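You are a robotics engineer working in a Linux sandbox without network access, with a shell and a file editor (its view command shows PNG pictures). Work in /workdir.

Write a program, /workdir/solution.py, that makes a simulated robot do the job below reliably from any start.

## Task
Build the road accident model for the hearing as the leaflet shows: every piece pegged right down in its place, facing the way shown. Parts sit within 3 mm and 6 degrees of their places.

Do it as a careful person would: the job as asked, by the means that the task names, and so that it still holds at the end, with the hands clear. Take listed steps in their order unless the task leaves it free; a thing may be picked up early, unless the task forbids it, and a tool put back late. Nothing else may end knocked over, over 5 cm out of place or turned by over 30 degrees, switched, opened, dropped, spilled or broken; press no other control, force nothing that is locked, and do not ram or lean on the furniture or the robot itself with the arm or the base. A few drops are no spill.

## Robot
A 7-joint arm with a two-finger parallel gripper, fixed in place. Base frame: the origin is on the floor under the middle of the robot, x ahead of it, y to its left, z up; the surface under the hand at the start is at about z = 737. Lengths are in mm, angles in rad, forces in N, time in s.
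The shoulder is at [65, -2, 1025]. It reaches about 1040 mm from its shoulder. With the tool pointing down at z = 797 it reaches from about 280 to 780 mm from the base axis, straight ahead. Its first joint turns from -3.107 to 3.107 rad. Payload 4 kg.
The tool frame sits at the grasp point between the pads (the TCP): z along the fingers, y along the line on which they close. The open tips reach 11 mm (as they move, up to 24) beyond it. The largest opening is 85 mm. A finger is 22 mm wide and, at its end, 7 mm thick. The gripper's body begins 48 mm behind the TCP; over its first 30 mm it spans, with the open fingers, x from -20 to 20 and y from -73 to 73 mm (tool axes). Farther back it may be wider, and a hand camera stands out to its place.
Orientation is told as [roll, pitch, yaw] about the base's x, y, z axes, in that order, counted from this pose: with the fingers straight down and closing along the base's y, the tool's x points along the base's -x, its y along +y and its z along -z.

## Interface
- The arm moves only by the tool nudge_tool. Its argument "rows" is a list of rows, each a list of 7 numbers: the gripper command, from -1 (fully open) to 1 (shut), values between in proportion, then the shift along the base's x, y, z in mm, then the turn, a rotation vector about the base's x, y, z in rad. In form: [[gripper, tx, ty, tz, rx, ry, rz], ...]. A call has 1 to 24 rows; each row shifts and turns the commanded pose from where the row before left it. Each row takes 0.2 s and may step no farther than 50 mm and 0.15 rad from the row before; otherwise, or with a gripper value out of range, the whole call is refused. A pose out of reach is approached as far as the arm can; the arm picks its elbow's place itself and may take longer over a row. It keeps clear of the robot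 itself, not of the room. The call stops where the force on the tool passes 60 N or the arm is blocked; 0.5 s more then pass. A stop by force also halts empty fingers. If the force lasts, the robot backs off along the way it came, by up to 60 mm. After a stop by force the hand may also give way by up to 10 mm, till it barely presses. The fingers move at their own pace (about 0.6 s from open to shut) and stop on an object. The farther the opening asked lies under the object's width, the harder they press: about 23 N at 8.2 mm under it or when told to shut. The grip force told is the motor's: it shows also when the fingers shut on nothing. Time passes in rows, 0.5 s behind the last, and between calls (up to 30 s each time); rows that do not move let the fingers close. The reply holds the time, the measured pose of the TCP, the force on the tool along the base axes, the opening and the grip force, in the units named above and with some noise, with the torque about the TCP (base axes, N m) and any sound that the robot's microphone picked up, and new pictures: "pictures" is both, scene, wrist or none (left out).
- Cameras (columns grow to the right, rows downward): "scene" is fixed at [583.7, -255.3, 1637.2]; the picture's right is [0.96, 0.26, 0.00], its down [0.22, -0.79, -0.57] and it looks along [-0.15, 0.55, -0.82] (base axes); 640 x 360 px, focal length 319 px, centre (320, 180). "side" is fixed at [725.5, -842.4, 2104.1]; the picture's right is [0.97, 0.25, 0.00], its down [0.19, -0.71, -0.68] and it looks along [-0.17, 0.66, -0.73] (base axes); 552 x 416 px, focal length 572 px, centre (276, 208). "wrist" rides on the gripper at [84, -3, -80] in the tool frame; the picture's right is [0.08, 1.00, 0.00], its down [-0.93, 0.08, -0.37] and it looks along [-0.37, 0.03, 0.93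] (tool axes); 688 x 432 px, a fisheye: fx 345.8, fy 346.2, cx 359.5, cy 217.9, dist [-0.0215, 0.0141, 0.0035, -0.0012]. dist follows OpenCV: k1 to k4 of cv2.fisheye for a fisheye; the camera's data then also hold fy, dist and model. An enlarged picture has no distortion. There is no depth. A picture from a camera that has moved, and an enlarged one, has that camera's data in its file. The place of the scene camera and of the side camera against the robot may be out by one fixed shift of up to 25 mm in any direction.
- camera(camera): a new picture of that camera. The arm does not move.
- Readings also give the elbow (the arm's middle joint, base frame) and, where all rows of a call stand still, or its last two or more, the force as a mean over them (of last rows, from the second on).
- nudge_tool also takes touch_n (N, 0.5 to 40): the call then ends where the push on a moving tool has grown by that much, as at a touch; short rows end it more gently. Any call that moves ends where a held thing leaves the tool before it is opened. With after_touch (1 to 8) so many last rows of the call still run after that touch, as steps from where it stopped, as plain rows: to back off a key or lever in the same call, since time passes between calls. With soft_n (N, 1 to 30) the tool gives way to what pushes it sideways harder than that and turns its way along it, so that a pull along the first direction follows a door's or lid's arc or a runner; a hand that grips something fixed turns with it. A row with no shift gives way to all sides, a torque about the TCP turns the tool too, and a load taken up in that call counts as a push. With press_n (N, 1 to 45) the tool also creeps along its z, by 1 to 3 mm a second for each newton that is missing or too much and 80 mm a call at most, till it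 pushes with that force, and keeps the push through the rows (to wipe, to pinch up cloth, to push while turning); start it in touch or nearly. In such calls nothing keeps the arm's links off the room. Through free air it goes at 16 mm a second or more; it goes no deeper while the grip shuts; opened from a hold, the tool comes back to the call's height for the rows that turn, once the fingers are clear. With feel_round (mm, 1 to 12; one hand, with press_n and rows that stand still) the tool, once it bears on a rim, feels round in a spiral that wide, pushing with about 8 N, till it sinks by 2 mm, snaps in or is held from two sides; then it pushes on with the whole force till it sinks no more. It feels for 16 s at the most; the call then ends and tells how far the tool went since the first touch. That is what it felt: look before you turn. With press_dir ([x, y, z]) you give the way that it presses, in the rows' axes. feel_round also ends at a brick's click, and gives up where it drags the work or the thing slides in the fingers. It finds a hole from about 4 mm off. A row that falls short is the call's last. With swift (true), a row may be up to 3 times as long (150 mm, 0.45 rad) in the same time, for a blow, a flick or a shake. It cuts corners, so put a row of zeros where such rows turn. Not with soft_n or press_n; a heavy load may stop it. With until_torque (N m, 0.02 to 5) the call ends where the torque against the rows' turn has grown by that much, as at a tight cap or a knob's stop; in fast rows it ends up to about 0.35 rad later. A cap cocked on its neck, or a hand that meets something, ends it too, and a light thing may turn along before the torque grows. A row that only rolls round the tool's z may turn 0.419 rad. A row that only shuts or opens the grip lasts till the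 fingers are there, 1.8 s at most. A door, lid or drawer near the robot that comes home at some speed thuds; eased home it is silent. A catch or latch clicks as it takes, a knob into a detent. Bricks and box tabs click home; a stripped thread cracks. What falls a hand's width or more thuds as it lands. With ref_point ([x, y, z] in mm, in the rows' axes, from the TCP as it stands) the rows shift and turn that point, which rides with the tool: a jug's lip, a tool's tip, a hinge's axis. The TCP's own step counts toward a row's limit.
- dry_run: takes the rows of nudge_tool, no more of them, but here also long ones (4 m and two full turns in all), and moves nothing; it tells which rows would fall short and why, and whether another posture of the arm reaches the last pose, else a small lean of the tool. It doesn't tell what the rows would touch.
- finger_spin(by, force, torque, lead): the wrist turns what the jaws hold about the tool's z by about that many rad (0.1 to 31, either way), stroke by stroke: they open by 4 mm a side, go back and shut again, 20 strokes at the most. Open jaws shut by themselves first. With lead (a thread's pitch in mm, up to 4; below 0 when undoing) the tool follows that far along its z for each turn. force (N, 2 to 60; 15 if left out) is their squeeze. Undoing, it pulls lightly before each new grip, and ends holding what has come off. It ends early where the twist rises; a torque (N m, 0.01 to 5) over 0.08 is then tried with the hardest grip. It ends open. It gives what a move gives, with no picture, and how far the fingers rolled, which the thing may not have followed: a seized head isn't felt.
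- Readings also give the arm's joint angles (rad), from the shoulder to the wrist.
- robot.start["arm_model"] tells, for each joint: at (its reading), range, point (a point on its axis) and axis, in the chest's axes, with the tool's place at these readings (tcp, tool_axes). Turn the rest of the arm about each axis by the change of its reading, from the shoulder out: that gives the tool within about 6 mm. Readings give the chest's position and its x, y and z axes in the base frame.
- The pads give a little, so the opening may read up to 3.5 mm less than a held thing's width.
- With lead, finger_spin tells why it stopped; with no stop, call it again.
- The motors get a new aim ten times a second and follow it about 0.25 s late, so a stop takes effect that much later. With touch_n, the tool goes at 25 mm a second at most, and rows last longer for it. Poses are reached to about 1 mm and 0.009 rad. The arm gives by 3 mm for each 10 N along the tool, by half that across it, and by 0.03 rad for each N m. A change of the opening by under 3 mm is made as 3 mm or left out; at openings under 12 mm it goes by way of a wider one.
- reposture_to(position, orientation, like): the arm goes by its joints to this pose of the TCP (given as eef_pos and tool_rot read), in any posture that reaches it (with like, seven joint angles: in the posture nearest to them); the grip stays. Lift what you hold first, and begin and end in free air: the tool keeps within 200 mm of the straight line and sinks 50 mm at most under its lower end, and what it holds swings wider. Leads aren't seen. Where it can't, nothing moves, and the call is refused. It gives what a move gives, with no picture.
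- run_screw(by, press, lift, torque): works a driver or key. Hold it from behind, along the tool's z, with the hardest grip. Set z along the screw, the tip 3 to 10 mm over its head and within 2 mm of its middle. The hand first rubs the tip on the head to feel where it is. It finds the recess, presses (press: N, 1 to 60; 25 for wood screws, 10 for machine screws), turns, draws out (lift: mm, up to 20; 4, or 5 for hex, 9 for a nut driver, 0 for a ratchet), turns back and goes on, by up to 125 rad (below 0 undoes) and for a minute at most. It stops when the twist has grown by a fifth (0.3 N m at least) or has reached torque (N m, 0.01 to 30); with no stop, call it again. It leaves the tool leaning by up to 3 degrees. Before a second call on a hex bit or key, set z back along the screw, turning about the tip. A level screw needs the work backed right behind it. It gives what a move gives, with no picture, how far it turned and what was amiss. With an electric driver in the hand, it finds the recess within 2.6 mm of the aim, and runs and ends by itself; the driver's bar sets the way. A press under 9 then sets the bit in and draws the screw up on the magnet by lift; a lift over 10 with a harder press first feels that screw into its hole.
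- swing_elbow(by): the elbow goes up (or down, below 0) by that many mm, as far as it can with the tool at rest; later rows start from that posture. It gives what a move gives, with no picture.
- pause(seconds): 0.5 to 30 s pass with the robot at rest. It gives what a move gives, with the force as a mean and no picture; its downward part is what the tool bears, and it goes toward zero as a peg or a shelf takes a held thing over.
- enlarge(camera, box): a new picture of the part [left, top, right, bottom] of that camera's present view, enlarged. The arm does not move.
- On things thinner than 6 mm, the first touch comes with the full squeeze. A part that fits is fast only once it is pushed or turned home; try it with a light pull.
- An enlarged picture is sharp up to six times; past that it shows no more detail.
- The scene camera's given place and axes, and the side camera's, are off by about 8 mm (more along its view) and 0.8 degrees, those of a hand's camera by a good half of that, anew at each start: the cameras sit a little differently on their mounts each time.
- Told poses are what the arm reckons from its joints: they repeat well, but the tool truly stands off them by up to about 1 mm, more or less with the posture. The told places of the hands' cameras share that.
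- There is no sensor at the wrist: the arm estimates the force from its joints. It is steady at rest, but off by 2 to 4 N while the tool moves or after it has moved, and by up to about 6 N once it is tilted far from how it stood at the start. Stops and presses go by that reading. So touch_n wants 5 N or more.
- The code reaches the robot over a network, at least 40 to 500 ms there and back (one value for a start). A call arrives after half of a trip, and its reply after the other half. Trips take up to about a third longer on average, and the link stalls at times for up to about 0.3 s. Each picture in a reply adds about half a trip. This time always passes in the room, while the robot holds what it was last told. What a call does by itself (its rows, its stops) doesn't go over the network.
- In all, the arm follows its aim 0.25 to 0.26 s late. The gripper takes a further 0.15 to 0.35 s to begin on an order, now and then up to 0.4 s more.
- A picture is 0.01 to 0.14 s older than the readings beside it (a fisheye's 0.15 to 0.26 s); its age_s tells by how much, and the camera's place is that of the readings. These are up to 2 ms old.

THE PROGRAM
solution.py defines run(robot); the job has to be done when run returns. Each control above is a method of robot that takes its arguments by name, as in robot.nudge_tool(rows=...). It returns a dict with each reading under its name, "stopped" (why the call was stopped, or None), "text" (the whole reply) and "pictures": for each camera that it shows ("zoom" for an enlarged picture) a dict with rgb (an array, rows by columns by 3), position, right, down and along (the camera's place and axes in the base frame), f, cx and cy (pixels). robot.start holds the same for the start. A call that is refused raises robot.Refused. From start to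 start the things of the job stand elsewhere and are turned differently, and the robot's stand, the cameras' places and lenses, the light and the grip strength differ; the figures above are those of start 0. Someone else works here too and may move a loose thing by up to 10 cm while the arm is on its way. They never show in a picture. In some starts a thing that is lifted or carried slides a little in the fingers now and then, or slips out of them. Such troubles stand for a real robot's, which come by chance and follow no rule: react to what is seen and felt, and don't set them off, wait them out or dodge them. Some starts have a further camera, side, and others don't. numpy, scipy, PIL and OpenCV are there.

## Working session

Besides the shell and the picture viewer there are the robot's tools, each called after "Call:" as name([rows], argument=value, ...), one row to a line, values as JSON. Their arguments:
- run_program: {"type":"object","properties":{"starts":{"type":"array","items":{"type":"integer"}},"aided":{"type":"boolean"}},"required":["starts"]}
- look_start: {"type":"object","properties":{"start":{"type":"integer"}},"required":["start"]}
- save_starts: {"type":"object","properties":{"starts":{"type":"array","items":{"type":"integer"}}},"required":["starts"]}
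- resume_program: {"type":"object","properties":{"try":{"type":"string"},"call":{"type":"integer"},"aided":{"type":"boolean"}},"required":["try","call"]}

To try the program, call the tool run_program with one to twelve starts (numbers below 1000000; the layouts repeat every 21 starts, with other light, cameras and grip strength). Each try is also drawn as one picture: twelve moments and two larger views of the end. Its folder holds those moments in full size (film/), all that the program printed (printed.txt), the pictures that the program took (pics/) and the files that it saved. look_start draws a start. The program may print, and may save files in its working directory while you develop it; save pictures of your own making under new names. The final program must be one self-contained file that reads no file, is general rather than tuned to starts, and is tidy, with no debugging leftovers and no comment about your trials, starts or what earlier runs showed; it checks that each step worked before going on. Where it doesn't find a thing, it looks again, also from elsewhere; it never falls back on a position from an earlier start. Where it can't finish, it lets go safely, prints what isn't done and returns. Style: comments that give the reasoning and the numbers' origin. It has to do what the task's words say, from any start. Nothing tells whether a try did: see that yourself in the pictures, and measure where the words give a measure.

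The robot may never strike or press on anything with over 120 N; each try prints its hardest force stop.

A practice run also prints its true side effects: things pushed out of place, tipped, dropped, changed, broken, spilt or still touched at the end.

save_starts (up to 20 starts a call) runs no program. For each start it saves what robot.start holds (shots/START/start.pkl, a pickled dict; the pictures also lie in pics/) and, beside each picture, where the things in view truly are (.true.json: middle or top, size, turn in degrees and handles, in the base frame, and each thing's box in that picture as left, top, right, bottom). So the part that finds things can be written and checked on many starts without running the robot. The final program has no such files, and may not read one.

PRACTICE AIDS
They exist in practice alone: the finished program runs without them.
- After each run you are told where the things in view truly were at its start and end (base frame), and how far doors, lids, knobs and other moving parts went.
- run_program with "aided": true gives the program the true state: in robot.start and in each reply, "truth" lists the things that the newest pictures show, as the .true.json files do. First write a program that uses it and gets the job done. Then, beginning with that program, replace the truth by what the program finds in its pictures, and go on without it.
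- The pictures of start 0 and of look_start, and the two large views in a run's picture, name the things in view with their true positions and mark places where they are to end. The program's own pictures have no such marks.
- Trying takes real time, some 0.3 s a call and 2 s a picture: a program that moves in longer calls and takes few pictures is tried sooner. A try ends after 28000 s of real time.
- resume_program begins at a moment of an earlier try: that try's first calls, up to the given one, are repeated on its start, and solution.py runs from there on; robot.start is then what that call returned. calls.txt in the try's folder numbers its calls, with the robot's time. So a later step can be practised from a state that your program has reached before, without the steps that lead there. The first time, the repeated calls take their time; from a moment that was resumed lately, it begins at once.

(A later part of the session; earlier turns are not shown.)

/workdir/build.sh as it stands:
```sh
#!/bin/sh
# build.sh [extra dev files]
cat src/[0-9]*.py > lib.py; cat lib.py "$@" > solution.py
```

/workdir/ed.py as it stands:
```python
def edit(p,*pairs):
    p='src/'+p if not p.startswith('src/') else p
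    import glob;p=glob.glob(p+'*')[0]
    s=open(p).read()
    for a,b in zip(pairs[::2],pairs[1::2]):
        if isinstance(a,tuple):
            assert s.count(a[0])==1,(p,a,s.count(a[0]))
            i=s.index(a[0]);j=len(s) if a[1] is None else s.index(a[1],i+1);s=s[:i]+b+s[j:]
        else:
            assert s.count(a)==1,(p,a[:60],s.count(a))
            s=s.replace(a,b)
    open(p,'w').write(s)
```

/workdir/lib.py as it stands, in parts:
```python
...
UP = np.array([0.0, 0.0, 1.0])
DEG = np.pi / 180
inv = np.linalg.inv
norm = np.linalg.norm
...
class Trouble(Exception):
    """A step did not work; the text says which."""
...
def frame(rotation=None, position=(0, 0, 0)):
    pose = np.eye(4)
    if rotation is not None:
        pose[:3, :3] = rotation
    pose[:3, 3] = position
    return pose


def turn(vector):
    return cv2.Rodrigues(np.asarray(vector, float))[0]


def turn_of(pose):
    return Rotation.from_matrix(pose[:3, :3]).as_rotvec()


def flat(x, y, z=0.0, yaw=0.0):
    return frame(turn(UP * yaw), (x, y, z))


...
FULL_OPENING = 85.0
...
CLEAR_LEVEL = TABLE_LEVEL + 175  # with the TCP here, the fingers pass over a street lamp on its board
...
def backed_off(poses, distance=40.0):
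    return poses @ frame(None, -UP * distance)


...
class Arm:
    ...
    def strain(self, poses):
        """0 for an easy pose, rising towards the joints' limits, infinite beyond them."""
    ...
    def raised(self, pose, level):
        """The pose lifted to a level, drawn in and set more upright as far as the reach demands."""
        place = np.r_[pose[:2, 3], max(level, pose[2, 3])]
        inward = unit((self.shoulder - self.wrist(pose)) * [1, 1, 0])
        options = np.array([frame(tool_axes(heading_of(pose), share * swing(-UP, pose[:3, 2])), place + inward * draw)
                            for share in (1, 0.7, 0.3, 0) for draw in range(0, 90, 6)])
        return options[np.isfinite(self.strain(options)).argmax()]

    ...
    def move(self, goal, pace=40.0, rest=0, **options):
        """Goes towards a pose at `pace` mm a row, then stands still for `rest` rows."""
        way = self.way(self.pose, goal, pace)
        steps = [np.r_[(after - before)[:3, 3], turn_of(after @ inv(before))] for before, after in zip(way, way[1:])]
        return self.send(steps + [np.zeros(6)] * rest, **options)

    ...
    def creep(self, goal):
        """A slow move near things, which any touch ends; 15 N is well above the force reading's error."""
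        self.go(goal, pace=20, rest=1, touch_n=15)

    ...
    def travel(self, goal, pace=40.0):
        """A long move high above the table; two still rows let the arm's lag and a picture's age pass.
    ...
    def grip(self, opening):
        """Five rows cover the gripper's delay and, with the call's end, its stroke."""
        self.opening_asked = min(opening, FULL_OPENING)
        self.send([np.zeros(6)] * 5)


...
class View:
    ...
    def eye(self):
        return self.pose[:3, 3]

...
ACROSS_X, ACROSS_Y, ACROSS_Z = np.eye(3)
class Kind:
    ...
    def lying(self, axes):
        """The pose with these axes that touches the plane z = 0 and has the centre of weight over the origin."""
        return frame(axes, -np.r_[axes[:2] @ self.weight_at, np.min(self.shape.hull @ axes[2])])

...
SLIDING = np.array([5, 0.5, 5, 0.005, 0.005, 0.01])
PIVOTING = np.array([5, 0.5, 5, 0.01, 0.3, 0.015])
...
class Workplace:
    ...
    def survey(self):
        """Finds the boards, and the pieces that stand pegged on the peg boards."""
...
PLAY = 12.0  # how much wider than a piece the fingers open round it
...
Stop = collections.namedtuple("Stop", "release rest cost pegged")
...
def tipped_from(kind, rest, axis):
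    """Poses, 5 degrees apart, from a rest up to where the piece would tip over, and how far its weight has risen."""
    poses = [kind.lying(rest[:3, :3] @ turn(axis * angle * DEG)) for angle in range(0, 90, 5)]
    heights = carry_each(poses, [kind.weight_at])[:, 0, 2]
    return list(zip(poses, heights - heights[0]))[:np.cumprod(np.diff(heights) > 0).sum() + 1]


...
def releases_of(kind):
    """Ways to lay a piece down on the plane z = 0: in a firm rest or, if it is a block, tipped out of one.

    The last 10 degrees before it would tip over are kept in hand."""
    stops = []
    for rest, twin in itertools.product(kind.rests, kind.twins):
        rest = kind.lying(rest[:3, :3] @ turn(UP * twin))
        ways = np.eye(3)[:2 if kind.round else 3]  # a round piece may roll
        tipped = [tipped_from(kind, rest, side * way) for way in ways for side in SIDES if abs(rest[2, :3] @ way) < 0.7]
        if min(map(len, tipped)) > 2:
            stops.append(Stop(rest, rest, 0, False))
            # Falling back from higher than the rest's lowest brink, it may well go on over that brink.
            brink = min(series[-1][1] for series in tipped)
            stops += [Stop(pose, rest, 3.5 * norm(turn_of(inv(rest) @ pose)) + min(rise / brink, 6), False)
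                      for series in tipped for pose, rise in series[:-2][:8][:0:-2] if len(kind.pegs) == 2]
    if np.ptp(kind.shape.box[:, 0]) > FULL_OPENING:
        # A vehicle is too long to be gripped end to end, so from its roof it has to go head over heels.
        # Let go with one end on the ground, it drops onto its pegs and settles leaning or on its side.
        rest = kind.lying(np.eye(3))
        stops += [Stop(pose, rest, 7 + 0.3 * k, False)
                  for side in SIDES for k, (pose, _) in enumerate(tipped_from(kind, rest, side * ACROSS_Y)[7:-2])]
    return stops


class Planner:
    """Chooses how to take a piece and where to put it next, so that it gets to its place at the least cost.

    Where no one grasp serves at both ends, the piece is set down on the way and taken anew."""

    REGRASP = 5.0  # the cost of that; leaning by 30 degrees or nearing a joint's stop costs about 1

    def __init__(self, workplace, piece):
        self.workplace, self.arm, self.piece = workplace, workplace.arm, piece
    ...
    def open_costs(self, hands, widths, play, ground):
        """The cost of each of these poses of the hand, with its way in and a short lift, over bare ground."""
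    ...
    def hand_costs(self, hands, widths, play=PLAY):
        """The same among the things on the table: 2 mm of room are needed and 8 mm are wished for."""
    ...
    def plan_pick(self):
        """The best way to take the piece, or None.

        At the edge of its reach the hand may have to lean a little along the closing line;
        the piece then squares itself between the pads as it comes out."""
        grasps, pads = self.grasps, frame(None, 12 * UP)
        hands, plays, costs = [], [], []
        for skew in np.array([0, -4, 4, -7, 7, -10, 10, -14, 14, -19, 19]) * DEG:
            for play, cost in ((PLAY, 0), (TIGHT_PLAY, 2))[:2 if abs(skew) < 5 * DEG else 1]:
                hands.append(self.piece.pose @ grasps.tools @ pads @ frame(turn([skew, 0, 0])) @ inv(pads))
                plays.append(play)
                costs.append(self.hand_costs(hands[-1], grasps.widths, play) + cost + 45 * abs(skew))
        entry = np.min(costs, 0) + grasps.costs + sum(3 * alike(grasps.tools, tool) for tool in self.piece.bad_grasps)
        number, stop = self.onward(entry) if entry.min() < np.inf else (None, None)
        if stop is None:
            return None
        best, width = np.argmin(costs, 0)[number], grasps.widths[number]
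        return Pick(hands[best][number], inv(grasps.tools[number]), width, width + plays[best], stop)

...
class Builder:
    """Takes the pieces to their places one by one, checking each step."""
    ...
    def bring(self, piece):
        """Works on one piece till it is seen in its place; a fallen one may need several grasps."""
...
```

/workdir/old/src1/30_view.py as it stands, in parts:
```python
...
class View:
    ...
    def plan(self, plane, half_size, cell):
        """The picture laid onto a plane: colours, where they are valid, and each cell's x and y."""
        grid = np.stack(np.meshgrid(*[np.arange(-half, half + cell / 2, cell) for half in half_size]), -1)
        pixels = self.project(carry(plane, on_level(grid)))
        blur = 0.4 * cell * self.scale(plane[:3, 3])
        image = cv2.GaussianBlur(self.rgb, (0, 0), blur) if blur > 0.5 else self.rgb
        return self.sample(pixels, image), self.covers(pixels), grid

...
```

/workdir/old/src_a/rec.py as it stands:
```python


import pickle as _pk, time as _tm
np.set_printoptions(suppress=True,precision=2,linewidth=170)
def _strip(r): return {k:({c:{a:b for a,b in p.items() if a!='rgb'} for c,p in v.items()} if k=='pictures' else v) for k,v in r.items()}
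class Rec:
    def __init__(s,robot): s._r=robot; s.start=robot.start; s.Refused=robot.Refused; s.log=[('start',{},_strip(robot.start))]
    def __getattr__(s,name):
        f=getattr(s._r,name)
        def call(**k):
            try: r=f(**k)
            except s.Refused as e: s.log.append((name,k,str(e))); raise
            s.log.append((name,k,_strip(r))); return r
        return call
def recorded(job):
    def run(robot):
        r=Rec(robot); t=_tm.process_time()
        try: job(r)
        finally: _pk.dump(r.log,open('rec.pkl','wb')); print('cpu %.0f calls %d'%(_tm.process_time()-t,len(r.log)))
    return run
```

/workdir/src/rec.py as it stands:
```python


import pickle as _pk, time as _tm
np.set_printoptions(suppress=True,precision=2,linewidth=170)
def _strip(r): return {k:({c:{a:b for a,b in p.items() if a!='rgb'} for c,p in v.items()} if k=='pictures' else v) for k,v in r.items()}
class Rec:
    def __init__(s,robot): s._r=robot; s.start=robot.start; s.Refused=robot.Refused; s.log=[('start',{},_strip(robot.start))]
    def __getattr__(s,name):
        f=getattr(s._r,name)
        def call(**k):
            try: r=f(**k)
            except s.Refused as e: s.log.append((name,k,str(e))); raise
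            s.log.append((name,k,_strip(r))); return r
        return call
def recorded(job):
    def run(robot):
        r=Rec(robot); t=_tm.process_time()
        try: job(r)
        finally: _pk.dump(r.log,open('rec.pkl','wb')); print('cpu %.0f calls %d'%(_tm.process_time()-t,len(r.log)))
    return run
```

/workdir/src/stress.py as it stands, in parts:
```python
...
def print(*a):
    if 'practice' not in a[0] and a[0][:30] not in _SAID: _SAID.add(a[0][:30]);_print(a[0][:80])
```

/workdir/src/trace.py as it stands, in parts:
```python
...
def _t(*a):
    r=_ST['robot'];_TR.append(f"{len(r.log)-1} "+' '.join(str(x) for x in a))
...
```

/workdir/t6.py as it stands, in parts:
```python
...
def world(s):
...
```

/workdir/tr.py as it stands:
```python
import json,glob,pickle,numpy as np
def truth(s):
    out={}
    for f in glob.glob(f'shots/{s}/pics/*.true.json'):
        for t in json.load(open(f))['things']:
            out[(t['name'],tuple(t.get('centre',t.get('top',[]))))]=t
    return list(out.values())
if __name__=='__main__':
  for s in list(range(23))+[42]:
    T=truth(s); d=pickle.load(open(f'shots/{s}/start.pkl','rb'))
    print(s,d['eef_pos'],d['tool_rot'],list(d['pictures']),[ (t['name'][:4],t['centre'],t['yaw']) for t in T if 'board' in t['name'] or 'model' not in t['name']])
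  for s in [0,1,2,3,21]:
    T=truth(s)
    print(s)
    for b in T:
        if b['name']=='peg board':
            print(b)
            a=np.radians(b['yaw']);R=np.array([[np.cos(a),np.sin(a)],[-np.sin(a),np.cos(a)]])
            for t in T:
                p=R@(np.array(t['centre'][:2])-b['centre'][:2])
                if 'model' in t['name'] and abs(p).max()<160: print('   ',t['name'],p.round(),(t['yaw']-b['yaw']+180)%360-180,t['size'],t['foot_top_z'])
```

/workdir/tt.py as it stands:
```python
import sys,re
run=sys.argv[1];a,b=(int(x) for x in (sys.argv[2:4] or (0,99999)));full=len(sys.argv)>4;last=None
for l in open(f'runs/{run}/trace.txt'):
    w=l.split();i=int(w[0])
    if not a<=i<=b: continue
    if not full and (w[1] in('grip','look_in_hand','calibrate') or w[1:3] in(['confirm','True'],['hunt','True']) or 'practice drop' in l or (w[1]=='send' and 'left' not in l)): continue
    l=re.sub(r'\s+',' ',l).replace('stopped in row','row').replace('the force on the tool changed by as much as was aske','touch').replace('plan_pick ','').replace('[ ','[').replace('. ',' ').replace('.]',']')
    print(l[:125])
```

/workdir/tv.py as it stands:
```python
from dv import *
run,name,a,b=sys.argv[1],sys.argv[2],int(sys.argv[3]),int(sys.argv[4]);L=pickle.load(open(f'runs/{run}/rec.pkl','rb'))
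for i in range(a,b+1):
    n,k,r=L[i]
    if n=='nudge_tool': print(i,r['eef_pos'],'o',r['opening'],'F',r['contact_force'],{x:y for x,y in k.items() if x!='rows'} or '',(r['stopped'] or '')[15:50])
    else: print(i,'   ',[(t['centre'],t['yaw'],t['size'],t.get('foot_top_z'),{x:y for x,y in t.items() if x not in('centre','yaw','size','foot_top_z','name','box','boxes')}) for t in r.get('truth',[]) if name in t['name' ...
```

Call:
resume_program(try="016_start207", call=333, aided=true)

```text
start 207: the program ran to its end; ended at 964 s after 106 calls; force stops 0; side effects: none; picture: runs/019_start207/film.png
truly, at the start (base frame, mm): junction board middle [432.0, 358.0, 746.0], turned -35.0 degrees; blue model car middle [612.0, 139.0, 764.0], turned -34.0 degrees; model van middle [161.0, 564.0, 771.0], turned 131.0 degrees; model hedge middle [221.0, 617.0, 768.0], turned 131.0 degrees; model shop middle [279.0, 667.0, 776.0], turned -49.0 degrees; model traffic light middle [85.0, 620.0, 787.0], turned 96.0 degrees; model street lamp middle [139.0, 667.0, 802.0], turned -49.0 degrees; model tree middle [206.0, 726.0, 791.0], turned -78.0 degrees; yellow model car middle [101.0, 512.0, 764.0], turned -50.0 degrees; red model car middle [658.0, 204.0, 764.0], turned 145.0 degrees; model bus shelter middle [704.0, 270.0, 773.0], turned 145.0 degrees; model house middle [750.0, 335.0, 783.0], turned -34.0 degrees; model traffic light middle [721.0, 135.0, 787.0], turned 53.0 degrees; model tree middle [767.0, 200.0, 791.0], turned 109.0 degrees; peg board middle [705.0, 220.0, 746.0], turned -35.0 degrees
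truly, at the end (base frame, mm): junction board middle [432.0, 358.0, 746.0], turned -35.0 degrees; blue model car middle [472.0, 374.0, 764.0], turned -107.0 degrees; model van middle [334.0, 445.0, 771.0], turned 145.0 degrees; model hedge middle [426.0, 483.0, 768.0], turned -125.0 degrees; model shop middle [610.0, 358.0, 776.0], turned -35.0 degrees; model traffic light middle [421.0, 433.0, 787.0], turned -35.0 degrees; model street lamp middle [340.0, 321.0, 802.0], turned 144.0 degrees; model tree middle [505.0, 168.0, 791.0], turned -25.0 degrees; yellow model car middle [560.0, 285.0, 764.0], turned 172.0 degrees; red model car middle [394.0, 330.0, 764.0], turned -25.0 degrees; model bus shelter middle [256.0, 341.0, 773.0], turned 145.0 degrees; model house middle [371.0, 524.0, 783.0], turned -34.0 degrees; model traffic light middle [531.0, 355.0, 787.0], turned -36.0 degrees; model tree middle [455.0, 203.0, 791.0], turned 11.0 degrees; peg board middle [705.0, 220.0, 746.0], turned -35.0 degrees
yellow car: it sticks fast and lifts its board
yellow car: it sticks fast and lifts its board
yellow car: it sticks fast and lifts its board
yellow car: it sticks fast and lifts its board
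left ['yellow car']
cpu 75 calls 107
```

```bash
cd /workdir && grep -h " inspect " runs/016*/trace.txt runs/019*/trace.txt | cut -c1-140; grep -c examine runs/016*/trace.txt | tr '\n' ' '; grep -h -B1 examine runs/016_start20[0345689]/trace.txt | cut -c1-110
```

```text
325 inspect blu:0.6 red:0.5 yel:0.7 van:0.3 hed:0.9 sho:0.5 hou:1.4 tra:0.6 tra:0.5 str:0.7 bus:1.0 tre:1.0 tre:1.1
426 inspect blu:0.4 red:0.6 yel:0.9 van:0.8 hed:0.7 sho:1.0 hou:1.2 tra:0.5 tra:0.2 str:0.5 bus:1.1 tre:1.0 tre:1.1
337 inspect blu:0.2 red:0.8 yel:0.4 van:0.9 hed:0.6 sho:0.3 hou:1.0 tra:0.3 tra:0.5 str:0.8 bus:0.9 tre:0.9 tre:1.0
331 inspect blu:0.7 red:0.4 yel:0.9 van:1.0 hed:0.5 sho:0.8 hou:1.5 tra:0.6 tra:0.1 str:0.2 bus:1.0 tre:0.6 tre:1.0
359 inspect blu:0.7 red:0.7 yel:0.7 van:1.1 hed:1.0 sho:0.7 hou:1.8 tra:0.5 tra:0.7 str:1.0 bus:0.9 tre:1.3 tre:0.8
340 inspect blu:0.0 red:0.0 yel:0.0 van:0.0 hed:0.0 sho:0.0 hou:0.0 tra:0.0 tra:0.0 str:0.0 bus:0.5 tre:1.3 tre:1.4
378 inspect blu:0.6 red:0.7 yel:0.6 van:1.0 hed:0.7 sho:0.9 hou:1.7 tra:0.7 tra:0.6 str:0.5 bus:0.8 tre:1.2 tre:1.7
333 inspect blu:0.0 red:0.0 yellow car:NO van:2.7 hed:2.6 sho:2.0 hou:2.4 tra:2.2 tra:2.8 str:2.5 bus:2.7 tre:2.4 tre:2.4
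500 !! inspect the arm fell short of its goal
352 inspect blu:0.3 red:0.5 yel:0.8 van:0.8 hed:0.5 sho:0.8 hou:1.2 tra:0.3 tra:0.6 str:0.5 bus:0.5 tre:0.8 tre:0.9
331 inspect blu:0.6 red:0.8 yel:0.8 van:0.8 hed:0.5 sho:0.5 hou:1.2 tra:0.7 tra:0.9 str:1.0 bus:0.4 tre:1.1 tre:1.2
68 inspect blu:0.6 red:0.4 yellow car:NO van:0.9 hed:0.8 sho:0.9 hou:1.1 tra:0.7 tra:0.1 str:0.8 bus:0.6 tre:1.0 tre:0.9
86 inspect blu:0.7 red:0.7 yellow car:NO van:1.2 hed:1.0 sho:0.8 hou:1.7 tra:0.9 tra:0.3 str:0.6 bus:0.8 tre:1.0 tre:1.0
105 inspect blu:0.6 red:0.6 yellow car:NO van:1.0 hed:0.8 sho:0.7 hou:1.5 tra:0.9 tra:0.4 str:0.5 bus:0.6 tre:1.1 tre:0.6
runs/016_start200/trace.txt:0 runs/016_start201/trace.txt:4 runs/016_start202/trace.txt:1 runs/016_start203/trace.txt:0 runs/016_start204/trace.txt:1 runs/016_start205/trace.txt:1 runs/016_start206/trace.txt:2 runs/016_start207/trace.txt:2 runs/016_start208/trace.txt:0 runs/016_start209/trace.txt:0 185 confirm False 0.34 [-1.1 -0.5 -0.7][ 0.2 -0.1  0.1]
192 examine house 0.93 [422. 550. 773.] yaw -34 up [-0.    0.42  0.91] t73
--
327 confirm True 0.90 [-0.   0.   0.3][ -0.1  -0.  152.8]
340 examine bus shelter 0.85 [394. 369. 762.] yaw 124 up [-0.    0.01  1.  ] t104
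--
287 grip 0.0 F[ 0.6 -0.4 -0.8]
302 examine tree 0.86 [566. 133. 783.] yaw 174 up [ 0.94  0.25 -0.22] t111
--
314 look_in_hand 0.70/0.82 slid [-0.4  0.  -0.3] 0.0 at [-419.3   22.3  141.9][ 68.7 -58.9  18.9]
325 examine tree 0.85 [249. 510. 779.] yaw -1 up [ 0.99  0.14 -0.06] t119
```

```bash
cd /workdir && python3 tt.py 016_start204 160 216 f;  python3 tv.py 016_start204 house 175 185 | cut -c1-120; python3 tt.py 016_start205 258 285 f
```

```text
161 confirm True 0.85 [-0 0.4 -0 ][0 -0 -0.2] 
161 == house w49.6/62 lean 31>30 skew 7 to [-145 102] 
164 confirm True 0.96 [807 311 763] yaw 135 u 
167 confirm True 0.94 [806 311 763] yaw 135 u 
169 grip 50.0 F[2.5 2 0.9] 
176 look_in_hand 0.63/0.55 slid [-2.1 -0 6.4] 0.1 at [-5.4 1.3 22.7][-0.1 -0.4 -0.2] 
178 look_in_hand 0.63/0.70 slid [-0.2 0.1 1.5] -0.0 at [0.3 3.1 15 ][0.2 0.1 -0.1] 
180 send row 8: touch z826.9 o50.0 ['touch_n'] 
182 look_in_hand 0.62/0.64 slid [-1.3 0.1 0.1] 0.0 at [-1.3 4.7 3.7][0.7 0 -0.5] 
185 confirm False 0.34 [-1.1 -0.5 -0.7][0.2 -0.1 0.1] 
192 examine house 0.93 [422 550 773] yaw -34 up [-0 0.42 0.91] t73 
192 == house w74.0/86 lean 19>6 skew 0 to [-145 102] 
194 confirm True 0.95 [7 5.8 9.9][25.1 0.5 1.5] 
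197 confirm True 0.95 [6.8 6.5 9.8][25.1 0.5 1.6] 
199 grip 74.1 F[0.7 -0.3 0 ] 
205 look_in_hand 0.84/0.70 slid [0 0 0] 0.0 at [1 0.5 27.7][-0.5 0.2 0.1] 
207 look_in_hand 0.86/0.71 slid [0 -0 0] 0.0 at [-1.3 -0.5 15.7][0.1 0.1 0.2] 
209 send row 10: the force on the tool changed by as much as was ask z817.2 o74.1 ['touch_n'] 
210 look_in_hand 0.85/0.60 slid [0 -0 -0] -0.0 at [-0.1 -0 -1.2][0.1 0.1 0.1] 
213 confirm True 0.92 [-0 0.1 -0.9][-0 0.2 0.1] 
213 == traffic light w14.0/26 lean 0>0 skew 0 to [-52 55] 
216 confirm True 0.78 [745 118 764] yaw -37 u 
175 [419.6, 548.8, 846.1] o 50.0 F [0.8, 2.4, -2.2] {'touch_n': 15} 
176     [([418.0, 552.0, 822.0], -37.0, [74.0, 50.0, 76.0], [781.0, 862.0], {'tilt': 6})]
177 [423.9, 544.6, 838.4] o 50.0 F [0.8, 0.4, -2.5] {'touch_n': 15} 
178     [([422.0, 548.0, 814.0], -37.0, [74.0, 50.0, 76.0], [773.0, 855.0], {'tilt': 6})]
179 [421.9, 543.0, 839.1] o 50.0 F [0.6, -0.2, -2.5]  
180 [421.1, 542.3, 826.9] o 50.0 F [0.1, -0.4, -0.7] {'touch_n': 8} 8: the force on the tool changed by
181 [423.5, 546.2, 826.1] o 49.6 F [-0.7, 3.9, 4.9] {'press_n': 12, 'feel_round': 3, 'press_dir': [0, 0, -1]} 
182     [([422.0, 550.0, 802.0], -37.0, [74.0, 50.0, 76.0], [761.0, 843.0], {'tilt': 7})]
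183 [423.5, 546.1, 826.1] o 61.6 F [0.5, 1.6, -0.8]  
184 [440.6, 531.4, 855.1] o 61.6 F [-0.2, 2.1, -2.2]  
185     [([416.0, 540.0, 799.0], -33.0, [74.0, 50.0, 76.0], [754.0, 844.0], {'tilt': 25})]
259 confirm True 0.88 [-0.2 -0.4 -0.3][-0 0 -0.6] 
259 == bus shelter w28/40 lean 6>6 skew 0 to [-135 -114] 
261 confirm True 0.95 [749 102 762] yaw 125 u 
264 confirm True 0.94 [749 102 762] yaw 125 u 
266 grip 28.0 F[-0.1 -2 1.7] 
272 look_in_hand 0.90/0.86 slid [-0 0 0] 0.0 at [0.5 0.4 27.3][0.1 0.2 0.1] 
274 look_in_hand 0.91/0.86 slid [-0.4 0 0.2] 0.0 at [-0.1 -0.9 15.1][-0.1 -0.2 -0.1] 
276 send row 9: touch z819.6 o28.0 ['touch_n'] 
277 look_in_hand 0.91/0.80 slid [-0 0 0] 0.0 at [0.2 -0.2 -1.1][-0.1 -0.2 -0.1] 
280 confirm True 0.88 [0.6 -0.2 -0.2][-0.1 -0 -0.4] 
280 == tree w40.0/52 lean 12>12 skew 0 to [108 -114] 
284 confirm True 0.94 [786 16 761] yaw 133 u 
```

```bash
cd /workdir && ./build.sh && python3 t15.py '01[256]*' > /tmp/a.txt; cat > p.py <<'EOF'
from ed import edit
edit('60_',
'''# Between the pads a piece can slide along the tool's x and z and turn about its y, and hardly else.
''','''# Between the pads a piece can slide along the tool's x and z and turn about its y; held by edges, it can sit cocked.
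''',
'''PIVOTING = np.array([5, 0.5, 5, 0.01, 0.3, 0.015])
''','''PIVOTING = np.array([5, 0.5, 5, 0.01, 0.3, 0.015])
COCKED = np.array([5, 0.5, 5, 0.1, 0.01, 0.03])
''',
('    for margin, freedom, pitches in','        for start in (expected'),
'''    for margin, freedom, axis, most in ((0.02, SLIDING, UP, 0), (0.06, PIVOTING, ACROSS_Y, 30), (0.06, COCKED, ACROSS_X, 10)):
        seeds = np.array([pads @ frame(turn(axis * angle * DEG), (x, 0, z)) @ inv(pads) @ expected
                          for x in range(-14, 15, 2) for z in range(-12, 17, 2) for angle in range(-most, most + 1, 2)])
''')
edit('90_',
'''        self.width = FULL_OPENING - PLAY
''','''        self.width = FULL_OPENING - PLAY
        self.squarely = True  # whether it was taken squarely out of holes, so that it cannot have turned in the grip
''',
'''        piece.rests_tried.append(piece.pose)
        if abs(turn_of(grasp @ plan.held)).max() < DEG:
''','''        askew = norm(turn_of(grasp @ plan.held)) > DEG
        self.squarely = not askew and not piece.rests_tried
        piece.rests_tried.append(piece.pose)
        if not askew:
''',
'''presses it home; one that lay loose may have turned in the grip."""''','''presses it home."""''',
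'''        place, loose = inv(workplace.board.pose) @ stop.release, len(piece.rests_tried) > 1
''','''        place = inv(workplace.board.pose) @ stop.release
''',
'loose or attempt > 0','attempt > 0 or not self.squarely')
EOF
python3 p.py; ./build.sh;  python3 t15.py '01[256]*' > /tmp/b.txt; diff /tmp/a.txt /tmp/b.txt | cut -c1-90
```

```text
1,2c1
< 012_start100 n64 mean [1.6 0.7] max [13.2  2.7]
<   649 bus sh w66.0 0.65 d[-10.    0.    8.6] a-1.1 tilt3 s[-0. -0. -0.]
---
> 012_start100 n64 mean [1.5 0.7] max [4.5 2.7]
11c10
< 012_start104 n6 mean [1.6 0.9] max [1.7 2.5]
---
> 012_start104 n6 mean [1.6 0.8] max [1.7 2.5]
30,32c29,30
< 016_start201 n41 mean [1.2 0.8] max [2.4 6.7]
<   133 blue c w34 0.58 d[-0.1  0.9 -2.2] a-6.7 tilt7 s[-0. -0. -0.]
<   135 blue c w34 0.61 d[ 0.3  1.1 -2.1] a-5.7 tilt6 s[-0.  0. -0.]
---
> 016_start201 n41 mean [1.1 0.7] max [2.2 5.2]
>   139 blue c w34 0.67 d[ 0.  -0.2 -1. ] a3.9 tilt0 s[0. 0. 0.]
36,43c34,35
< 016_start203 n39 mean [0.9 0.6] max [2.3 3. ]
<   177 house w49.6 0.60 d[-0.6  1.4  0.7] a-2.9 tilt3 s[-0.  0. -0.]
<   179 house w49.6 0.58 d[-0.7  1.   1.4] a-2.9 tilt3 s[-0.  0. -0.]
<   183 house w49.6 0.52 d[-0.3  1.6  1.6] a-3.0 tilt4 s[0. 0. 0.]
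< 016_start204 n42 mean [1.8 0.7] max [10.9  6.3]
<   176 house w49.6 0.63 d[-2.2  1.7  8.8] a-5.6 tilt6 s[-0.  0. -0.]
<   178 house w49.6 0.63 d[-2.2  1.6  9.9] a-5.8 tilt6 s[-0.  0. -0.]
<   182 house w49.6 0.62 d[-3.6  2.2 10.1] a-6.3 tilt7 s[0. 0. 0.]
---
> 016_start203 n39 mean [0.8 0.4] max [1.5 1.1]
> 016_start204 n42 mean [1.2 0.3] max [2.7 0.8]
52,53c44,45
< 016_start207 n39 mean [0.8 0.3] max [1.8 0.7]
< 016_start208 n45 mean [1.8 1.4] max [5.9 7.7]
---
> 016_start207 n39 mean [0.8 0.3] max [1.8 0.8]
> 016_start208 n45 mean [1.5 1. ] max [3.9 7.7]
56,65c48,50
<   185 house w49.6 0.47 d[ 3.7  2.2 -3. ] a-5.4 tilt6 s[0. 0. 0.]
<   189 house w49.6 0.50 d[-0.   1.9 -0.5] a-4.7 tilt5 s[-0.  0. -0.]
<   191 house w49.6 0.50 d[ 0.1  1.9 -0.2] a-4.7 tilt5 s[-0.  0. -0.]
<   195 house w49.6 0.47 d[ 4.9  1.7 -2.9] a-4.7 tilt5 s[-0. -0. -0.]
<   199 house w49.6 0.55 d[-1.   2.5  1.3] a-3.9 tilt4 s[-0.  0. -0.]
<   201 house w49.6 0.52 d[-0.5  1.9  1.5] a-3.9 tilt4 s[-0.  0. -0.]
< 016_start209 n39 mean [1.1 0.7] max [2.9 3.6]
<   178 house w49.6 0.54 d[-0.5  0.7  0.8] a-3.6 tilt4 s[-0. -0. -0.]
<   180 house w49.6 0.55 d[-0.1  1.3  0.9] a-2.8 tilt3 s[-0.  0. -0.]
<   184 house w49.6 0.49 d[-2.   1.2  1.7] a-3.1 tilt4 s[0. 0. 0.]
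---
>   205 house w49.6 0.50 d[ 1.7 -1.1 -1.4] a3.7 tilt0 s[0. 0. 0.]
> 016_start209 n39 mean [1.1 0.5] max [3.2 2.4]
>   184 house w49.6 0.67 d[-1.4 -0.   2.9] a0.2 tilt4 s[0. 0. 0.]
```

```bash
cd /workdir && cat > p.py <<'EOF'
from ed import edit
edit('80_',
'''                costs.append(self.hand_costs(hands[-1], grasps.widths, play) + cost + 45 * abs(skew))''',
'''                costs.append(self.hand_costs(hands[-1], grasps.widths, play) + cost + abs(skew) * (40 + 25 * grasps.costs))''',
'''the piece then squares itself between the pads as it comes out."""''','''given a good grip, the piece then squares itself between the pads as it comes out."""')
EOF
python3 p.py; ./build.sh; python3 t6.py 2>&1 | cut -c1-200; python3 tt.py 016_start208 164 208 f; python3 tt.py 016_start201 29 143
```

```text
0: sho w76:7/sk4 hou w74:6 bus w28:0 t13
1: sho w76:13/sk4 hou w74:12 bus w28:0 t13
2: sho w76:13/sk4 hou w50:18 bus w28:0 t12
3: sho w51:6 hou w74:0 bus w28:0 t12
4: sho w76:7/sk4 hou w74:6 bus w28:0 t12
5: sho w51:12 hou w50:36/sk4 bus w28:12 t12
6: sho w51:0 hou w74:0 bus w28:0 t13
7: sho w76:7/sk4 hou w50:18 bus w28:0 t13
8: sho w51:0 hou w50:48 bus w28:12 t13
9: blu w34:43/sk10+w34:0 sho w51:18 hou w50:0 bus w28:0 t14
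10: sho w51:0 hou w74:0 bus w28:0 t13
11: sho w51:6 hou w74:0 bus w28:0 t13
12: sho w51:30 hou w50:36 bus w28:6 t12
13: sho w76:18/sk4 hou w50:24 bus w28:0 t13
14: sho w51:0 hou w50:48 bus w66:12 t12
15: sho w51:6 hou w74:24+w74:0 bus w28:18 t12
16: sho w51:6 hou w50:30 bus w28:0 t12
17: sho w51:6 hou w50:36 bus w28:6 t11
18: sho w51:6 hou w74:12 bus w28:0 t11
19: sho w51:12 hou w74:24+w74:0 bus w28:18 t11
20: sho w51:0 hou w50:30/sk4 bus w28:12 t11
167 confirm True 0.95 [850 173 765] yaw 123 u 
170 confirm True 0.93 [851 172 766] yaw 123 u 
172 grip 50.8 F[0.9 2.9 -0.7] 
179 look_in_hand 0.44/0.69 slid [0.8 0.2 3.8] -0.0 at [-1.2 -0.4 25 ][-0.2 0.2 -0.2] 
181 look_in_hand 0.43/0.55 slid [-0 0 0] -0.0 at [-0.5 -0.5 16 ][-0.2 0.2 -0.2] 
183 send row 7: touch z831.6 o49.6 ['touch_n'] 
185 look_in_hand 0.51/0.56 slid [3 -0.1 -9.5] 0.1 at [4 2.9 9.6][0.1 0.6 0.4] 
185 press_home MISSED 
189 look_in_hand 0.47/0.76 slid [-3.4 0 2.5] 0.0 at [-3.4 -0.2 28.3][-0.2 0.2 -0.2] 
191 look_in_hand 0.51/0.52 slid [0 0 0] -0.0 at [-1.1 -0.2 14.5][-0.3 0.2 0.3] 
193 send row 6: touch z827.8 o49.6 ['touch_n'] 
195 look_in_hand 0.51/0.46 slid [2.2 -0.1 -4.7] 0.1 at [5.2 -0.2 8.8][0.3 0.1 2 ] 
195 press_home MISSED 
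199 look_in_hand 0.57/0.77 slid [-5.7 -0.1 4.2] 0.0 at [-5.4 0.2 27.6][-0 0.1 0.2] 
201 look_in_hand 0.54/0.55 slid [0 -0 0] -0.0 at [-1.5 -0.8 15.3][-0 0.1 0.2] 
203 send row 7: touch z824.0 o49.6 ['touch_n'] 
204 send row 3: it sank and bears again, or is held from two sides; z811.1 o49.6 ['press_n', 'feel_round', 'press_dir'] 
205 look_in_hand 0.61/0.56 slid [-0.3 -0 -4.9] -0.0 at [-0.5 -0.6 -0.1][0 0.5 0.2] 
208 confirm True 0.81 [0.5 -0.1 -0.2][0 0 0.2] 
208 == traffic light w14.0/26 lean 6>6 skew 0 to [-52 55] 
29 survey ['[469 323 759] yaw -60 ', '[755 68 759] yaw 129 ', '[304 611 759] yaw -47 '] missing [] 
29 == blue car w34/46 lean 0>0 skew 0 to [24 36] 
40 send row 13: the held thing left the tool; the commanded pose is z815.7 o0.0 [] 
40 !! peg_in row 13: the held thing left the tool; the commanded pose is now the measured one 
56 examine blue car 0.71 [508 266 777] yaw -139 up [0 0.99 -0.12] t73 
56 == blue car w26/38 lean 25>72 skew 0 to [9 8] [-0.77 0 0.64] 
78 examine blue car 0.19 None t95 
90 examine blue car 0.66 [411 313 788] yaw 34 up [-0 -0.01 -1 ] t140 
90 == blue car w34/46 lean 42>68 skew 0 to [-11 -4] [0.94 0 0.34] 
120 examine blue car 0.83 [435 349 768] yaw 141 up [0.01 -0.54 0.84] t151 
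120 == blue car w34/46 lean 25>12 skew 10 to [24 36] 
142 == red car w34/46 lean 0>0 skew 0 to [-15 -44]   File "/workdir/p.py", line 5
    '''the piece then squares itself between the pads as it comes out."""''','''given a good grip, the piece then squares itself between the pads as it comes out."""')
                                                                             ^
SyntaxError: unterminated triple-quoted string literal (detected at line 5)
```

```bash
cd /workdir && cat > p.py <<'EOF'
from ed import edit
edit('80_',
'''                costs.append(self.hand_costs(hands[-1], grasps.widths, play) + cost + 45 * abs(skew))''',
'''                costs.append(self.hand_costs(hands[-1], grasps.widths, play) + cost + abs(skew) * (40 + 25 * grasps.costs))''',
'the piece then squares itself between','given a good grip, the piece then squares itself between')
EOF
python3 p.py && ./build.sh && python3 t6.py 0 1 2 4 5 7 8 9 13 14 20 2>&1 | cut -c1-200; cat > t25.py <<'EOF'
from t6 import *
B,W=world(3)
for nm in ('blue car','van'):
    p=[q for q in W.pieces if q.name==nm][0];P=Planner(W,p);tools,widths,rel=P.grasps
    print(nm,[r[2,:3].round(2).tolist() for r in p.kind.rests])
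    for s in releases_of(p.kind):
        if s.release[2,1]<-.01: continue
        c=np.array([P.open_costs(flat(430,300,W.level,y*DEG)@s.release@tools,widths,PLAY,W.level)+rel for y in range(0,360,45)]).min(0)
        print(' ',s.rest[2,:3].round(2),s.release[2,:3].round(2),round(s.cost,1),{w:round(c[widths==w].min(),1) for w in np.unique(widths).tolist()}.values())
EOF
python3 t25.py | sed 's/np.float64//g;s/dict_values//'
```

```text
0: sho w76t:7/sk4 hou w74:6 bus w28:0 t11
1: sho w76:9/sk7 hou w74:12 bus w28:0 t11
2: sho w76t:13/sk4 hou w50:18 bus w28:0 t11
4: sho w76:18/sk4 hou w74:6 bus w28:0 t10
5: sho w51:12 hou w74:24+w74:6 bus w28:12 t10
7: sho w76t:7/sk4 hou w50:18 bus w28:0 t11
8: sho w51:0 hou w50:48 bus w28:12 t10
9: blu w34:43/sk10+w34:0 sho w51:18 hou w50:0 bus w28:0 t11
13: sho w76:18/sk4 hou w50:24 bus w28:0 t10
14: sho w51:0 hou w50:48 bus w66:12 t10
20: sho w51:0 hou w50:48 bus w28:12 t10
blue car [[-0.0, 0.0, -1.0], [0.0, 1.0, -0.1], [-0.0, -1.0, -0.1], [0.0, 0.55, 0.84], [-0.0, -0.55, 0.84], [0.57, 0.0, 0.82]]
  [-0.  0. -1.] [-0.  0. -1.] 0 ([(inf), (0.0)])
  [-0.  0. -1.] [-0.    0.57 -0.82] 3.1 ([(inf), (1.3)])
  [-0.  0. -1.] [-0.    0.42 -0.91] 2.3 ([(inf), (0.9)])
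  [-0.  0. -1.] [-0.    0.26 -0.97] 1.4 ([(inf), (0.3)])
  [-0.  0. -1.] [-0.    0.09 -1.  ] 0.5 ([(inf), (0.1)])
  [-0.  0. -1.] [-0.57  0.   -0.82] 4.1 ([(inf), (0.0)])
  [-0.  0. -1.] [-0.42  0.   -0.91] 2.5 ([(inf), (0.0)])
  [-0.  0. -1.] [-0.26  0.   -0.97] 1.2 ([(inf), (0.0)])
  [-0.  0. -1.] [-0.09  0.   -1.  ] 0.4 ([(inf), (0.0)])
  [-0.  0. -1.] [ 0.57  0.   -0.82] 3.9 ([(inf), (0.0)])
  [-0.  0. -1.] [ 0.42  0.   -0.91] 2.9 ([(inf), (0.0)])
  [-0.  0. -1.] [ 0.26  0.   -0.97] 1.8 ([(inf), (0.0)])
  [-0.  0. -1.] [ 0.09  0.   -1.  ] 0.6 ([(inf), (0.0)])
  [ 0.   1.  -0.1] [ 0.   1.  -0.1] 0 ([(1.1), (inf)])
  [ 0.   1.  -0.1] [0.   0.87 0.49] 3.6 ([(2.1), (inf)])
  [ 0.   1.  -0.1] [0.   0.94 0.33] 2.7 ([(1.4), (inf)])
  [ 0.   1.  -0.1] [0.   0.99 0.16] 1.6 ([(1.2), (inf)])
  [ 0.   1.  -0.1] [ 0.    1.   -0.01] 0.4 ([(1.0), (inf)])
  [ 0.   1.  -0.1] [ 0.    0.86 -0.51] 2.4 ([(2.2), (inf)])
  [ 0.   1.  -0.1] [ 0.    0.94 -0.35] 1.6 ([(1.8), (inf)])
  [ 0.   1.  -0.1] [ 0.    0.98 -0.19] 0.5 ([(1.2), (inf)])
  [ 0.   1.  -0.1] [-0.57  0.82 -0.1 ] 8.1 ([(1.2), (2.1)])
  [ 0.   1.  -0.1] [-0.42  0.9  -0.1 ] 6.0 ([(1.1), (5.8)])
  [ 0.   1.  -0.1] [-0.26  0.96 -0.1 ] 3.7 ([(1.1), (inf)])
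  [ 0.   1.  -0.1] [-0.09  0.99 -0.1 ] 1.3 ([(1.1), (inf)])
  [ 0.   1.  -0.1] [ 0.57  0.82 -0.1 ] 6.6 ([(1.2), (2.1)])
  [ 0.   1.  -0.1] [ 0.42  0.9  -0.1 ] 5.0 ([(1.1), (5.8)])
  [ 0.   1.  -0.1] [ 0.26  0.96 -0.1 ] 3.1 ([(1.1), (inf)])
  [ 0.   1.  -0.1] [ 0.09  0.99 -0.1 ] 1.1 ([(1.1), (inf)])
  [0.   0.55 0.84] [0.   0.55 0.84] 0 ([(inf), (inf)])
  [0.   0.55 0.84] [0.   0.23 0.97] 4.8 ([(inf), (0.3)])
  [0.   0.55 0.84] [0.   0.4  0.92] 2.8 ([(inf), (0.9)])
  [0.   0.55 0.84] [0.   0.62 0.78] 0.8 ([(inf), (inf)])
  [0.   0.55 0.84] [0.48 0.55 0.68] 8.1 ([(2.6), (1.0)])
  [0.   0.55 0.84] [0.35 0.55 0.76] 7.5 ([(2.8), (1.0)])
  [0.   0.55 0.84] [0.22 0.55 0.81] 6.1 ([(4.3), (1.3)])
  [0.   0.55 0.84] [0.07 0.55 0.83] 2.2 ([(inf), (2.2)])
  [0.   0.55 0.84] [-0.48  0.55  0.68] 8.1 ([(2.6), (1.0)])
  [0.   0.55 0.84] [-0.35  0.55  0.76] 7.5 ([(2.8), (1.0)])
  [0.   0.55 0.84] [-0.22  0.55  0.81] 6.9 ([(4.3), (1.3)])
  [0.   0.55 0.84] [-0.07  0.55  0.83] 3.0 ([(inf), (2.2)])
  [0. 0. 1.] [0.57 0.   0.82] 7.0 ([(inf), (0.0)])
  [0. 0. 1.] [0.64 0.   0.77] 7.3 ([(5.4), (0.0)])
  [0. 0. 1.] [0.71 0.   0.71] 7.6 ([(4.5), (0.0)])
  [0. 0. 1.] [0.77 0.   0.64] 7.9 ([(4.3), (0.0)])
  [0. 0. 1.] [0.82 0.   0.57] 8.2 ([(4.2), (0.0)])
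  [0. 0. 1.] [0.87 0.   0.5 ] 8.5 ([(4.1), (0.0)])
  [0. 0. 1.] [0.91 0.   0.42] 8.8 ([(4.0), (0.0)])
  [0. 0. 1.] [0.94 0.   0.34] 9.1 ([(3.9), (0.0)])
  [0. 0. 1.] [-0.57  0.    0.82] 7.0 ([(inf), (0.0)])
  [0. 0. 1.] [-0.64  0.    0.77] 7.3 ([(5.6), (0.0)])
  [0. 0. 1.] [-0.71  0.    0.71] 7.6 ([(5.4), (0.0)])
  [0. 0. 1.] [-0.77  0.    0.64] 7.9 ([(4.4), (0.0)])
  [0. 0. 1.] [-0.82  0.    0.57] 8.2 ([(4.3), (0.0)])
  [0. 0. 1.] [-0.87  0.    0.5 ] 8.5 ([(4.2), (0.0)])
  [0. 0. 1.] [-0.91  0.    0.42] 8.8 ([(4.1), (0.0)])
  [0. 0. 1.] [-0.94  0.    0.34] 9.1 ([(4.0), (0.0)])
  [0. 0. 1.] [-0.97  0.    0.26] 9.4 ([(4.0), (0.0)])
van [[0.0, 1.0, -0.06], [-0.0, -1.0, -0.06], [-0.0, 0.0, -1.0], [0.0, -0.5, 0.86], [0.0, 0.5, 0.86], [0.99, 0.0, -0.1], [0.94, 0.0, 0.34], [-0.99, 0.0, 0.17]]
  [ 0.    1.   -0.06] [ 0.    1.   -0.06] 0 ([(inf), (1.1)])
  [ 0.    1.   -0.06] [0.   0.85 0.52] 3.2 ([(inf), (2.2)])
  [ 0.    1.   -0.06] [0.   0.93 0.37] 2.4 ([(inf), (1.5)])
  [ 0.    1.   -0.06] [0.   0.98 0.2 ] 1.4 ([(inf), (1.2)])
  [ 0.    1.   -0.06] [0.   1.   0.03] 0.4 ([(inf), (1.0)])
  [ 0.    1.   -0.06] [ 0.    0.78 -0.62] 3.1 ([(2.2), (2.5)])
  [ 0.    1.   -0.06] [ 0.    0.88 -0.48] 2.3 ([(inf), (2.1)])
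  [ 0.    1.   -0.06] [ 0.    0.95 -0.32] 1.4 ([(inf), (1.4)])
  [ 0.    1.   -0.06] [ 0.    0.99 -0.15] 0.5 ([(inf), (1.2)])
  [ 0.    1.   -0.06] [-0.57  0.82 -0.06] 5.1 ([(2.6), (1.2)])
  [ 0.    1.   -0.06] [-0.42  0.9  -0.06] 3.7 ([(4.0), (1.1)])
  [ 0.    1.   -0.06] [-0.26  0.96 -0.06] 2.3 ([(inf), (1.1)])
  [ 0.    1.   -0.06] [-0.09  0.99 -0.06] 0.8 ([(inf), (1.1)])
  [ 0.    1.   -0.06] [ 0.57  0.82 -0.06] 4.9 ([(2.6), (1.4)])
  [ 0.    1.   -0.06] [ 0.42  0.9  -0.06] 3.7 ([(4.0), (1.1)])
  [ 0.    1.   -0.06] [ 0.26  0.96 -0.06] 2.3 ([(inf), (1.1)])
  [ 0.    1.   -0.06] [ 0.09  0.99 -0.06] 0.8 ([(inf), (1.1)])
  [-0.  0. -1.] [-0.  0. -1.] 0 ([(0.0), (inf)])
  [-0.  0. -1.] [-0.    0.5  -0.87] 2.8 ([(0.8), (inf)])
  [-0.  0. -1.] [-0.    0.34 -0.94] 2.0 ([(0.5), (inf)])
  [-0.  0. -1.] [-0.    0.17 -0.98] 1.0 ([(0.2), (inf)])
  [-0.  0. -1.] [-0.57  0.   -0.82] 4.1 ([(0.0), (inf)])
  [-0.  0. -1.] [-0.42  0.   -0.91] 3.1 ([(0.0), (inf)])
  [-0.  0. -1.] [-0.26  0.   -0.97] 2.0 ([(0.0), (inf)])
  [-0.  0. -1.] [-0.09  0.   -1.  ] 0.7 ([(0.0), (inf)])
  [-0.  0. -1.] [ 0.57  0.   -0.82] 5.7 ([(0.0), (4.3)])
  [-0.  0. -1.] [ 0.42  0.   -0.91] 4.3 ([(0.0), (inf)])
  [-0.  0. -1.] [ 0.26  0.   -0.97] 2.7 ([(0.0), (inf)])
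  [-0.  0. -1.] [ 0.09  0.   -1.  ] 0.9 ([(0.0), (inf)])
  [0.   0.5  0.86] [0.   0.5  0.86] 0 ([(2.0), (inf)])
  [0.   0.5  0.86] [0.   0.18 0.98] 7.2 ([(0.2), (inf)])
  [0.   0.5  0.86] [0.   0.35 0.94] 4.7 ([(0.8), (inf)])
  [0.   0.5  0.86] [0.5  0.5  0.71] 8.1 ([(0.8), (2.9)])
  [0.   0.5  0.86] [0.36 0.5  0.78] 7.5 ([(0.8), (3.1)])
  [0.   0.5  0.86] [0.22 0.5  0.83] 6.9 ([(1.1), (3.5)])
  [0.   0.5  0.86] [0.08 0.5  0.86] 4.3 ([(1.1), (inf)])
  [0.   0.5  0.86] [-0.5   0.5   0.71] 8.1 ([(0.9), (2.8)])
  [0.   0.5  0.86] [-0.36  0.5   0.78] 7.5 ([(0.8), (3.0)])
  [0.   0.5  0.86] [-0.22  0.5   0.83] 6.9 ([(1.1), (3.5)])
  [0.   0.5  0.86] [-0.08  0.5   0.86] 4.8 ([(1.1), (inf)])
  [ 0.99  0.   -0.1 ] [ 0.99  0.   -0.1 ] 0 ([(0.9), (3.0)])
  [ 0.99  0.   -0.1 ] [ 0.96  0.   -0.27] 1.7 ([(0.6), (3.1)])
  [ 0.99  0.   -0.1 ] [0.99 0.   0.16] 1.6 ([(0.8), (3.1)])
  [ 0.99  0.   -0.1 ] [ 1.    0.   -0.01] 0.6 ([(1.1), (3.0)])
  [ 0.99  0.   -0.1 ] [ 0.98  0.17 -0.1 ] 1.9 ([(1.0), (2.5)])
  [0. 0. 1.] [0.57 0.   0.82] 7.0 ([(0.0), (4.3)])
  [0. 0. 1.] [0.64 0.   0.77] 7.3 ([(0.0), (4.1)])
  [0. 0. 1.] [0.71 0.   0.71] 7.6 ([(0.0), (3.9)])
  [0. 0. 1.] [0.77 0.   0.64] 7.9 ([(0.0), (3.7)])
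  [0. 0. 1.] [0.82 0.   0.57] 8.2 ([(0.1), (3.6)])
  [0. 0. 1.] [0.87 0.   0.5 ] 8.5 ([(0.2), (3.4)])
  [0. 0. 1.] [-0.57  0.    0.82] 7.0 ([(0.2), (5.6)])
  [0. 0. 1.] [-0.64  0.    0.77] 7.3 ([(0.3), (4.6)])
  [0. 0. 1.] [-0.71  0.    0.71] 7.6 ([(0.5), (4.5)])
  [0. 0. 1.] [-0.77  0.    0.64] 7.9 ([(0.7), (4.3)])
  [0. 0. 1.] [-0.82  0.    0.57] 8.2 ([(0.9), (4.2)])
  [0. 0. 1.] [-0.87  0.    0.5 ] 8.5 ([(1.1), (4.1)])
```

```bash
cd /workdir && cat > p.py <<'EOF'
from ed import edit
edit('80_',
' + cost + abs(skew) * (40 + 25 * grasps.costs))',' + cost + dislike * abs(skew))',
'given a good grip, the piece then squares itself between the pads as it comes out.','the piece then squares itself between the pads, but pegs may bind in their holes.',
'''        hands, plays, costs = [], [], []
''','''        dislike = 85 if self.piece.pose[2, 2] > 0.99 else 25
        hands, plays, costs = [], [], []
''',
('    stops = []\n    for rest, twin in itertools.product(kind.rests','class Planner'),
'''    stops, upright = [], kind.lying(np.eye(3))
    for rest, twin in itertools.product(kind.rests, kind.twins):
        rest = kind.lying(rest[:3, :3] @ turn(UP * twin))
        ways = np.eye(3)[:2 if kind.round else 3]  # a round piece may roll
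        tipped = [tipped_from(kind, rest, side * way) for way in ways for side in SIDES if abs(rest[2, :3] @ way) < 0.7]
        if min(map(len, tipped)) > 2:
            # A piece that leans on its pegs is as good as upright: the closing fingers right it.
            after = upright if rest[2, 2] > 0.8 else rest
            stops.append(Stop(rest, after, 0, False))
            # Falling back from higher than the rest's lowest brink, it may well go on over that brink.
            brink = min(series[-1][1] for series in tipped)
            stops += [Stop(pose, after, 3.5 * norm(turn_of(inv(rest) @ pose)) + min(rise / brink, 6), False)
                      for series in tipped for pose, rise in series[:-2][:8][:0:-2] if len(kind.pegs) == 2]
    if np.ptp(kind.shape.box[:, 0]) > FULL_OPENING:
        # A vehicle is too long to be gripped end to end, so from its roof it has to go head over heels.
        # Let go with one end on the ground, it drops onto its pegs and settles leaning or on its side.
        stops += [Stop(pose, upright, 7 + 0.3 * k, False)
                  for side in SIDES for k, (pose, _) in enumerate(tipped_from(kind, upright, side * ACROSS_Y)[7:-2])]
    return stops


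''')
EOF
python3 p.py && ./build.sh && python3 t6.py 0 1 2 4 5 7 8 9 13 14 20 2>&1 | cut -c1-200
cat > src/stress2.py <<'EOF'
# dev only: lays each vehicle on its side first; stops after the vehicles
_pi=Builder.peg_in;_DROPPED=set()
def _peg(self,piece,stop):
    if id(piece) in _DROPPED: return _pi(self,piece,stop)
    _DROPPED.add(id(piece));arm=self.arm
    dice=_ST.setdefault('dice',np.random.default_rng(int(abs(self.workplace.board.pose[0,3])*1000)))
    t=dice.uniform(.1,1);at=frame(arm.pose[:3,:3],np.r_[(1-t)*arm.pose[:2,3]+t*stop.release[:2,3],self.workplace.level+75])
    arm.rise(CLEAR_LEVEL)
    for t in np.linspace(t,1,8):
        at[:2,3]=(1-t)*arm.pose[:2,3]+t*stop.release[:2,3]
        o=[frame(turn(UP*y)@at[:3,:3],at[:3,3])@frame(turn([s*1.0,0,0])) for y in dice.uniform(-3,3,8) for s in (-1,1)]
        o=[P for P in o if arm.strain(P)<1 and Planner(self.workplace,piece).hand_costs(P[None],np.array([self.width]))[0]<9]
        if o: at=o[0];break
    arm.travel(arm.raised(at,CLEAR_LEVEL+30));arm.creep(at)
    _t('DROP',piece.name);arm.grip(self.width+30)
    arm.move(backed_off(arm.pose));arm.move(arm.raised(arm.pose,CLEAR_LEVEL))
    raise Trouble('practice drop')
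Builder.peg_in=_peg
def _build(self):
    self.workplace.survey()
    for p in self.workplace.pieces[:4]: self.bring(p)
    for p in self.workplace.pieces[4:]: p.placed=True
Builder.build=_build
_print=print;_SAID=set()
def print(*a):
    if 'practice' not in a[0] and a[0][:30] not in _SAID: _SAID.add(a[0][:30]);_print(a[0][:80])
EOF
./build.sh src/rec.py src/trace.py src/stress2.py
```

```text
0: sho w76:7/sk4 hou w74:6 bus w28:0 t9
1: sho w76:13/sk4 hou w74:12 bus w28:0 t9
2: sho w76:13/sk4 hou w50:18 bus w28:0 t9
4: sho w76:7/sk4 hou w74:6 bus w28:0 t9
5: sho w51:12 hou w74:24+w74:6 bus w28:12 t10
7: sho w76:7/sk4 hou w50:18 bus w28:0 t10
8: sho w51:0 hou w50:48 bus w28:12 t10
9: blu w34:43/sk10+w34:0 sho w51:18 hou w50:0 bus w28:0 t11
13: sho w51:24 hou w50:24 bus w28:0 t9
14: sho w51:0 hou w50:48 bus w66:12 t9
20: sho w51:0 hou w50:48 bus w28:12 t10
```

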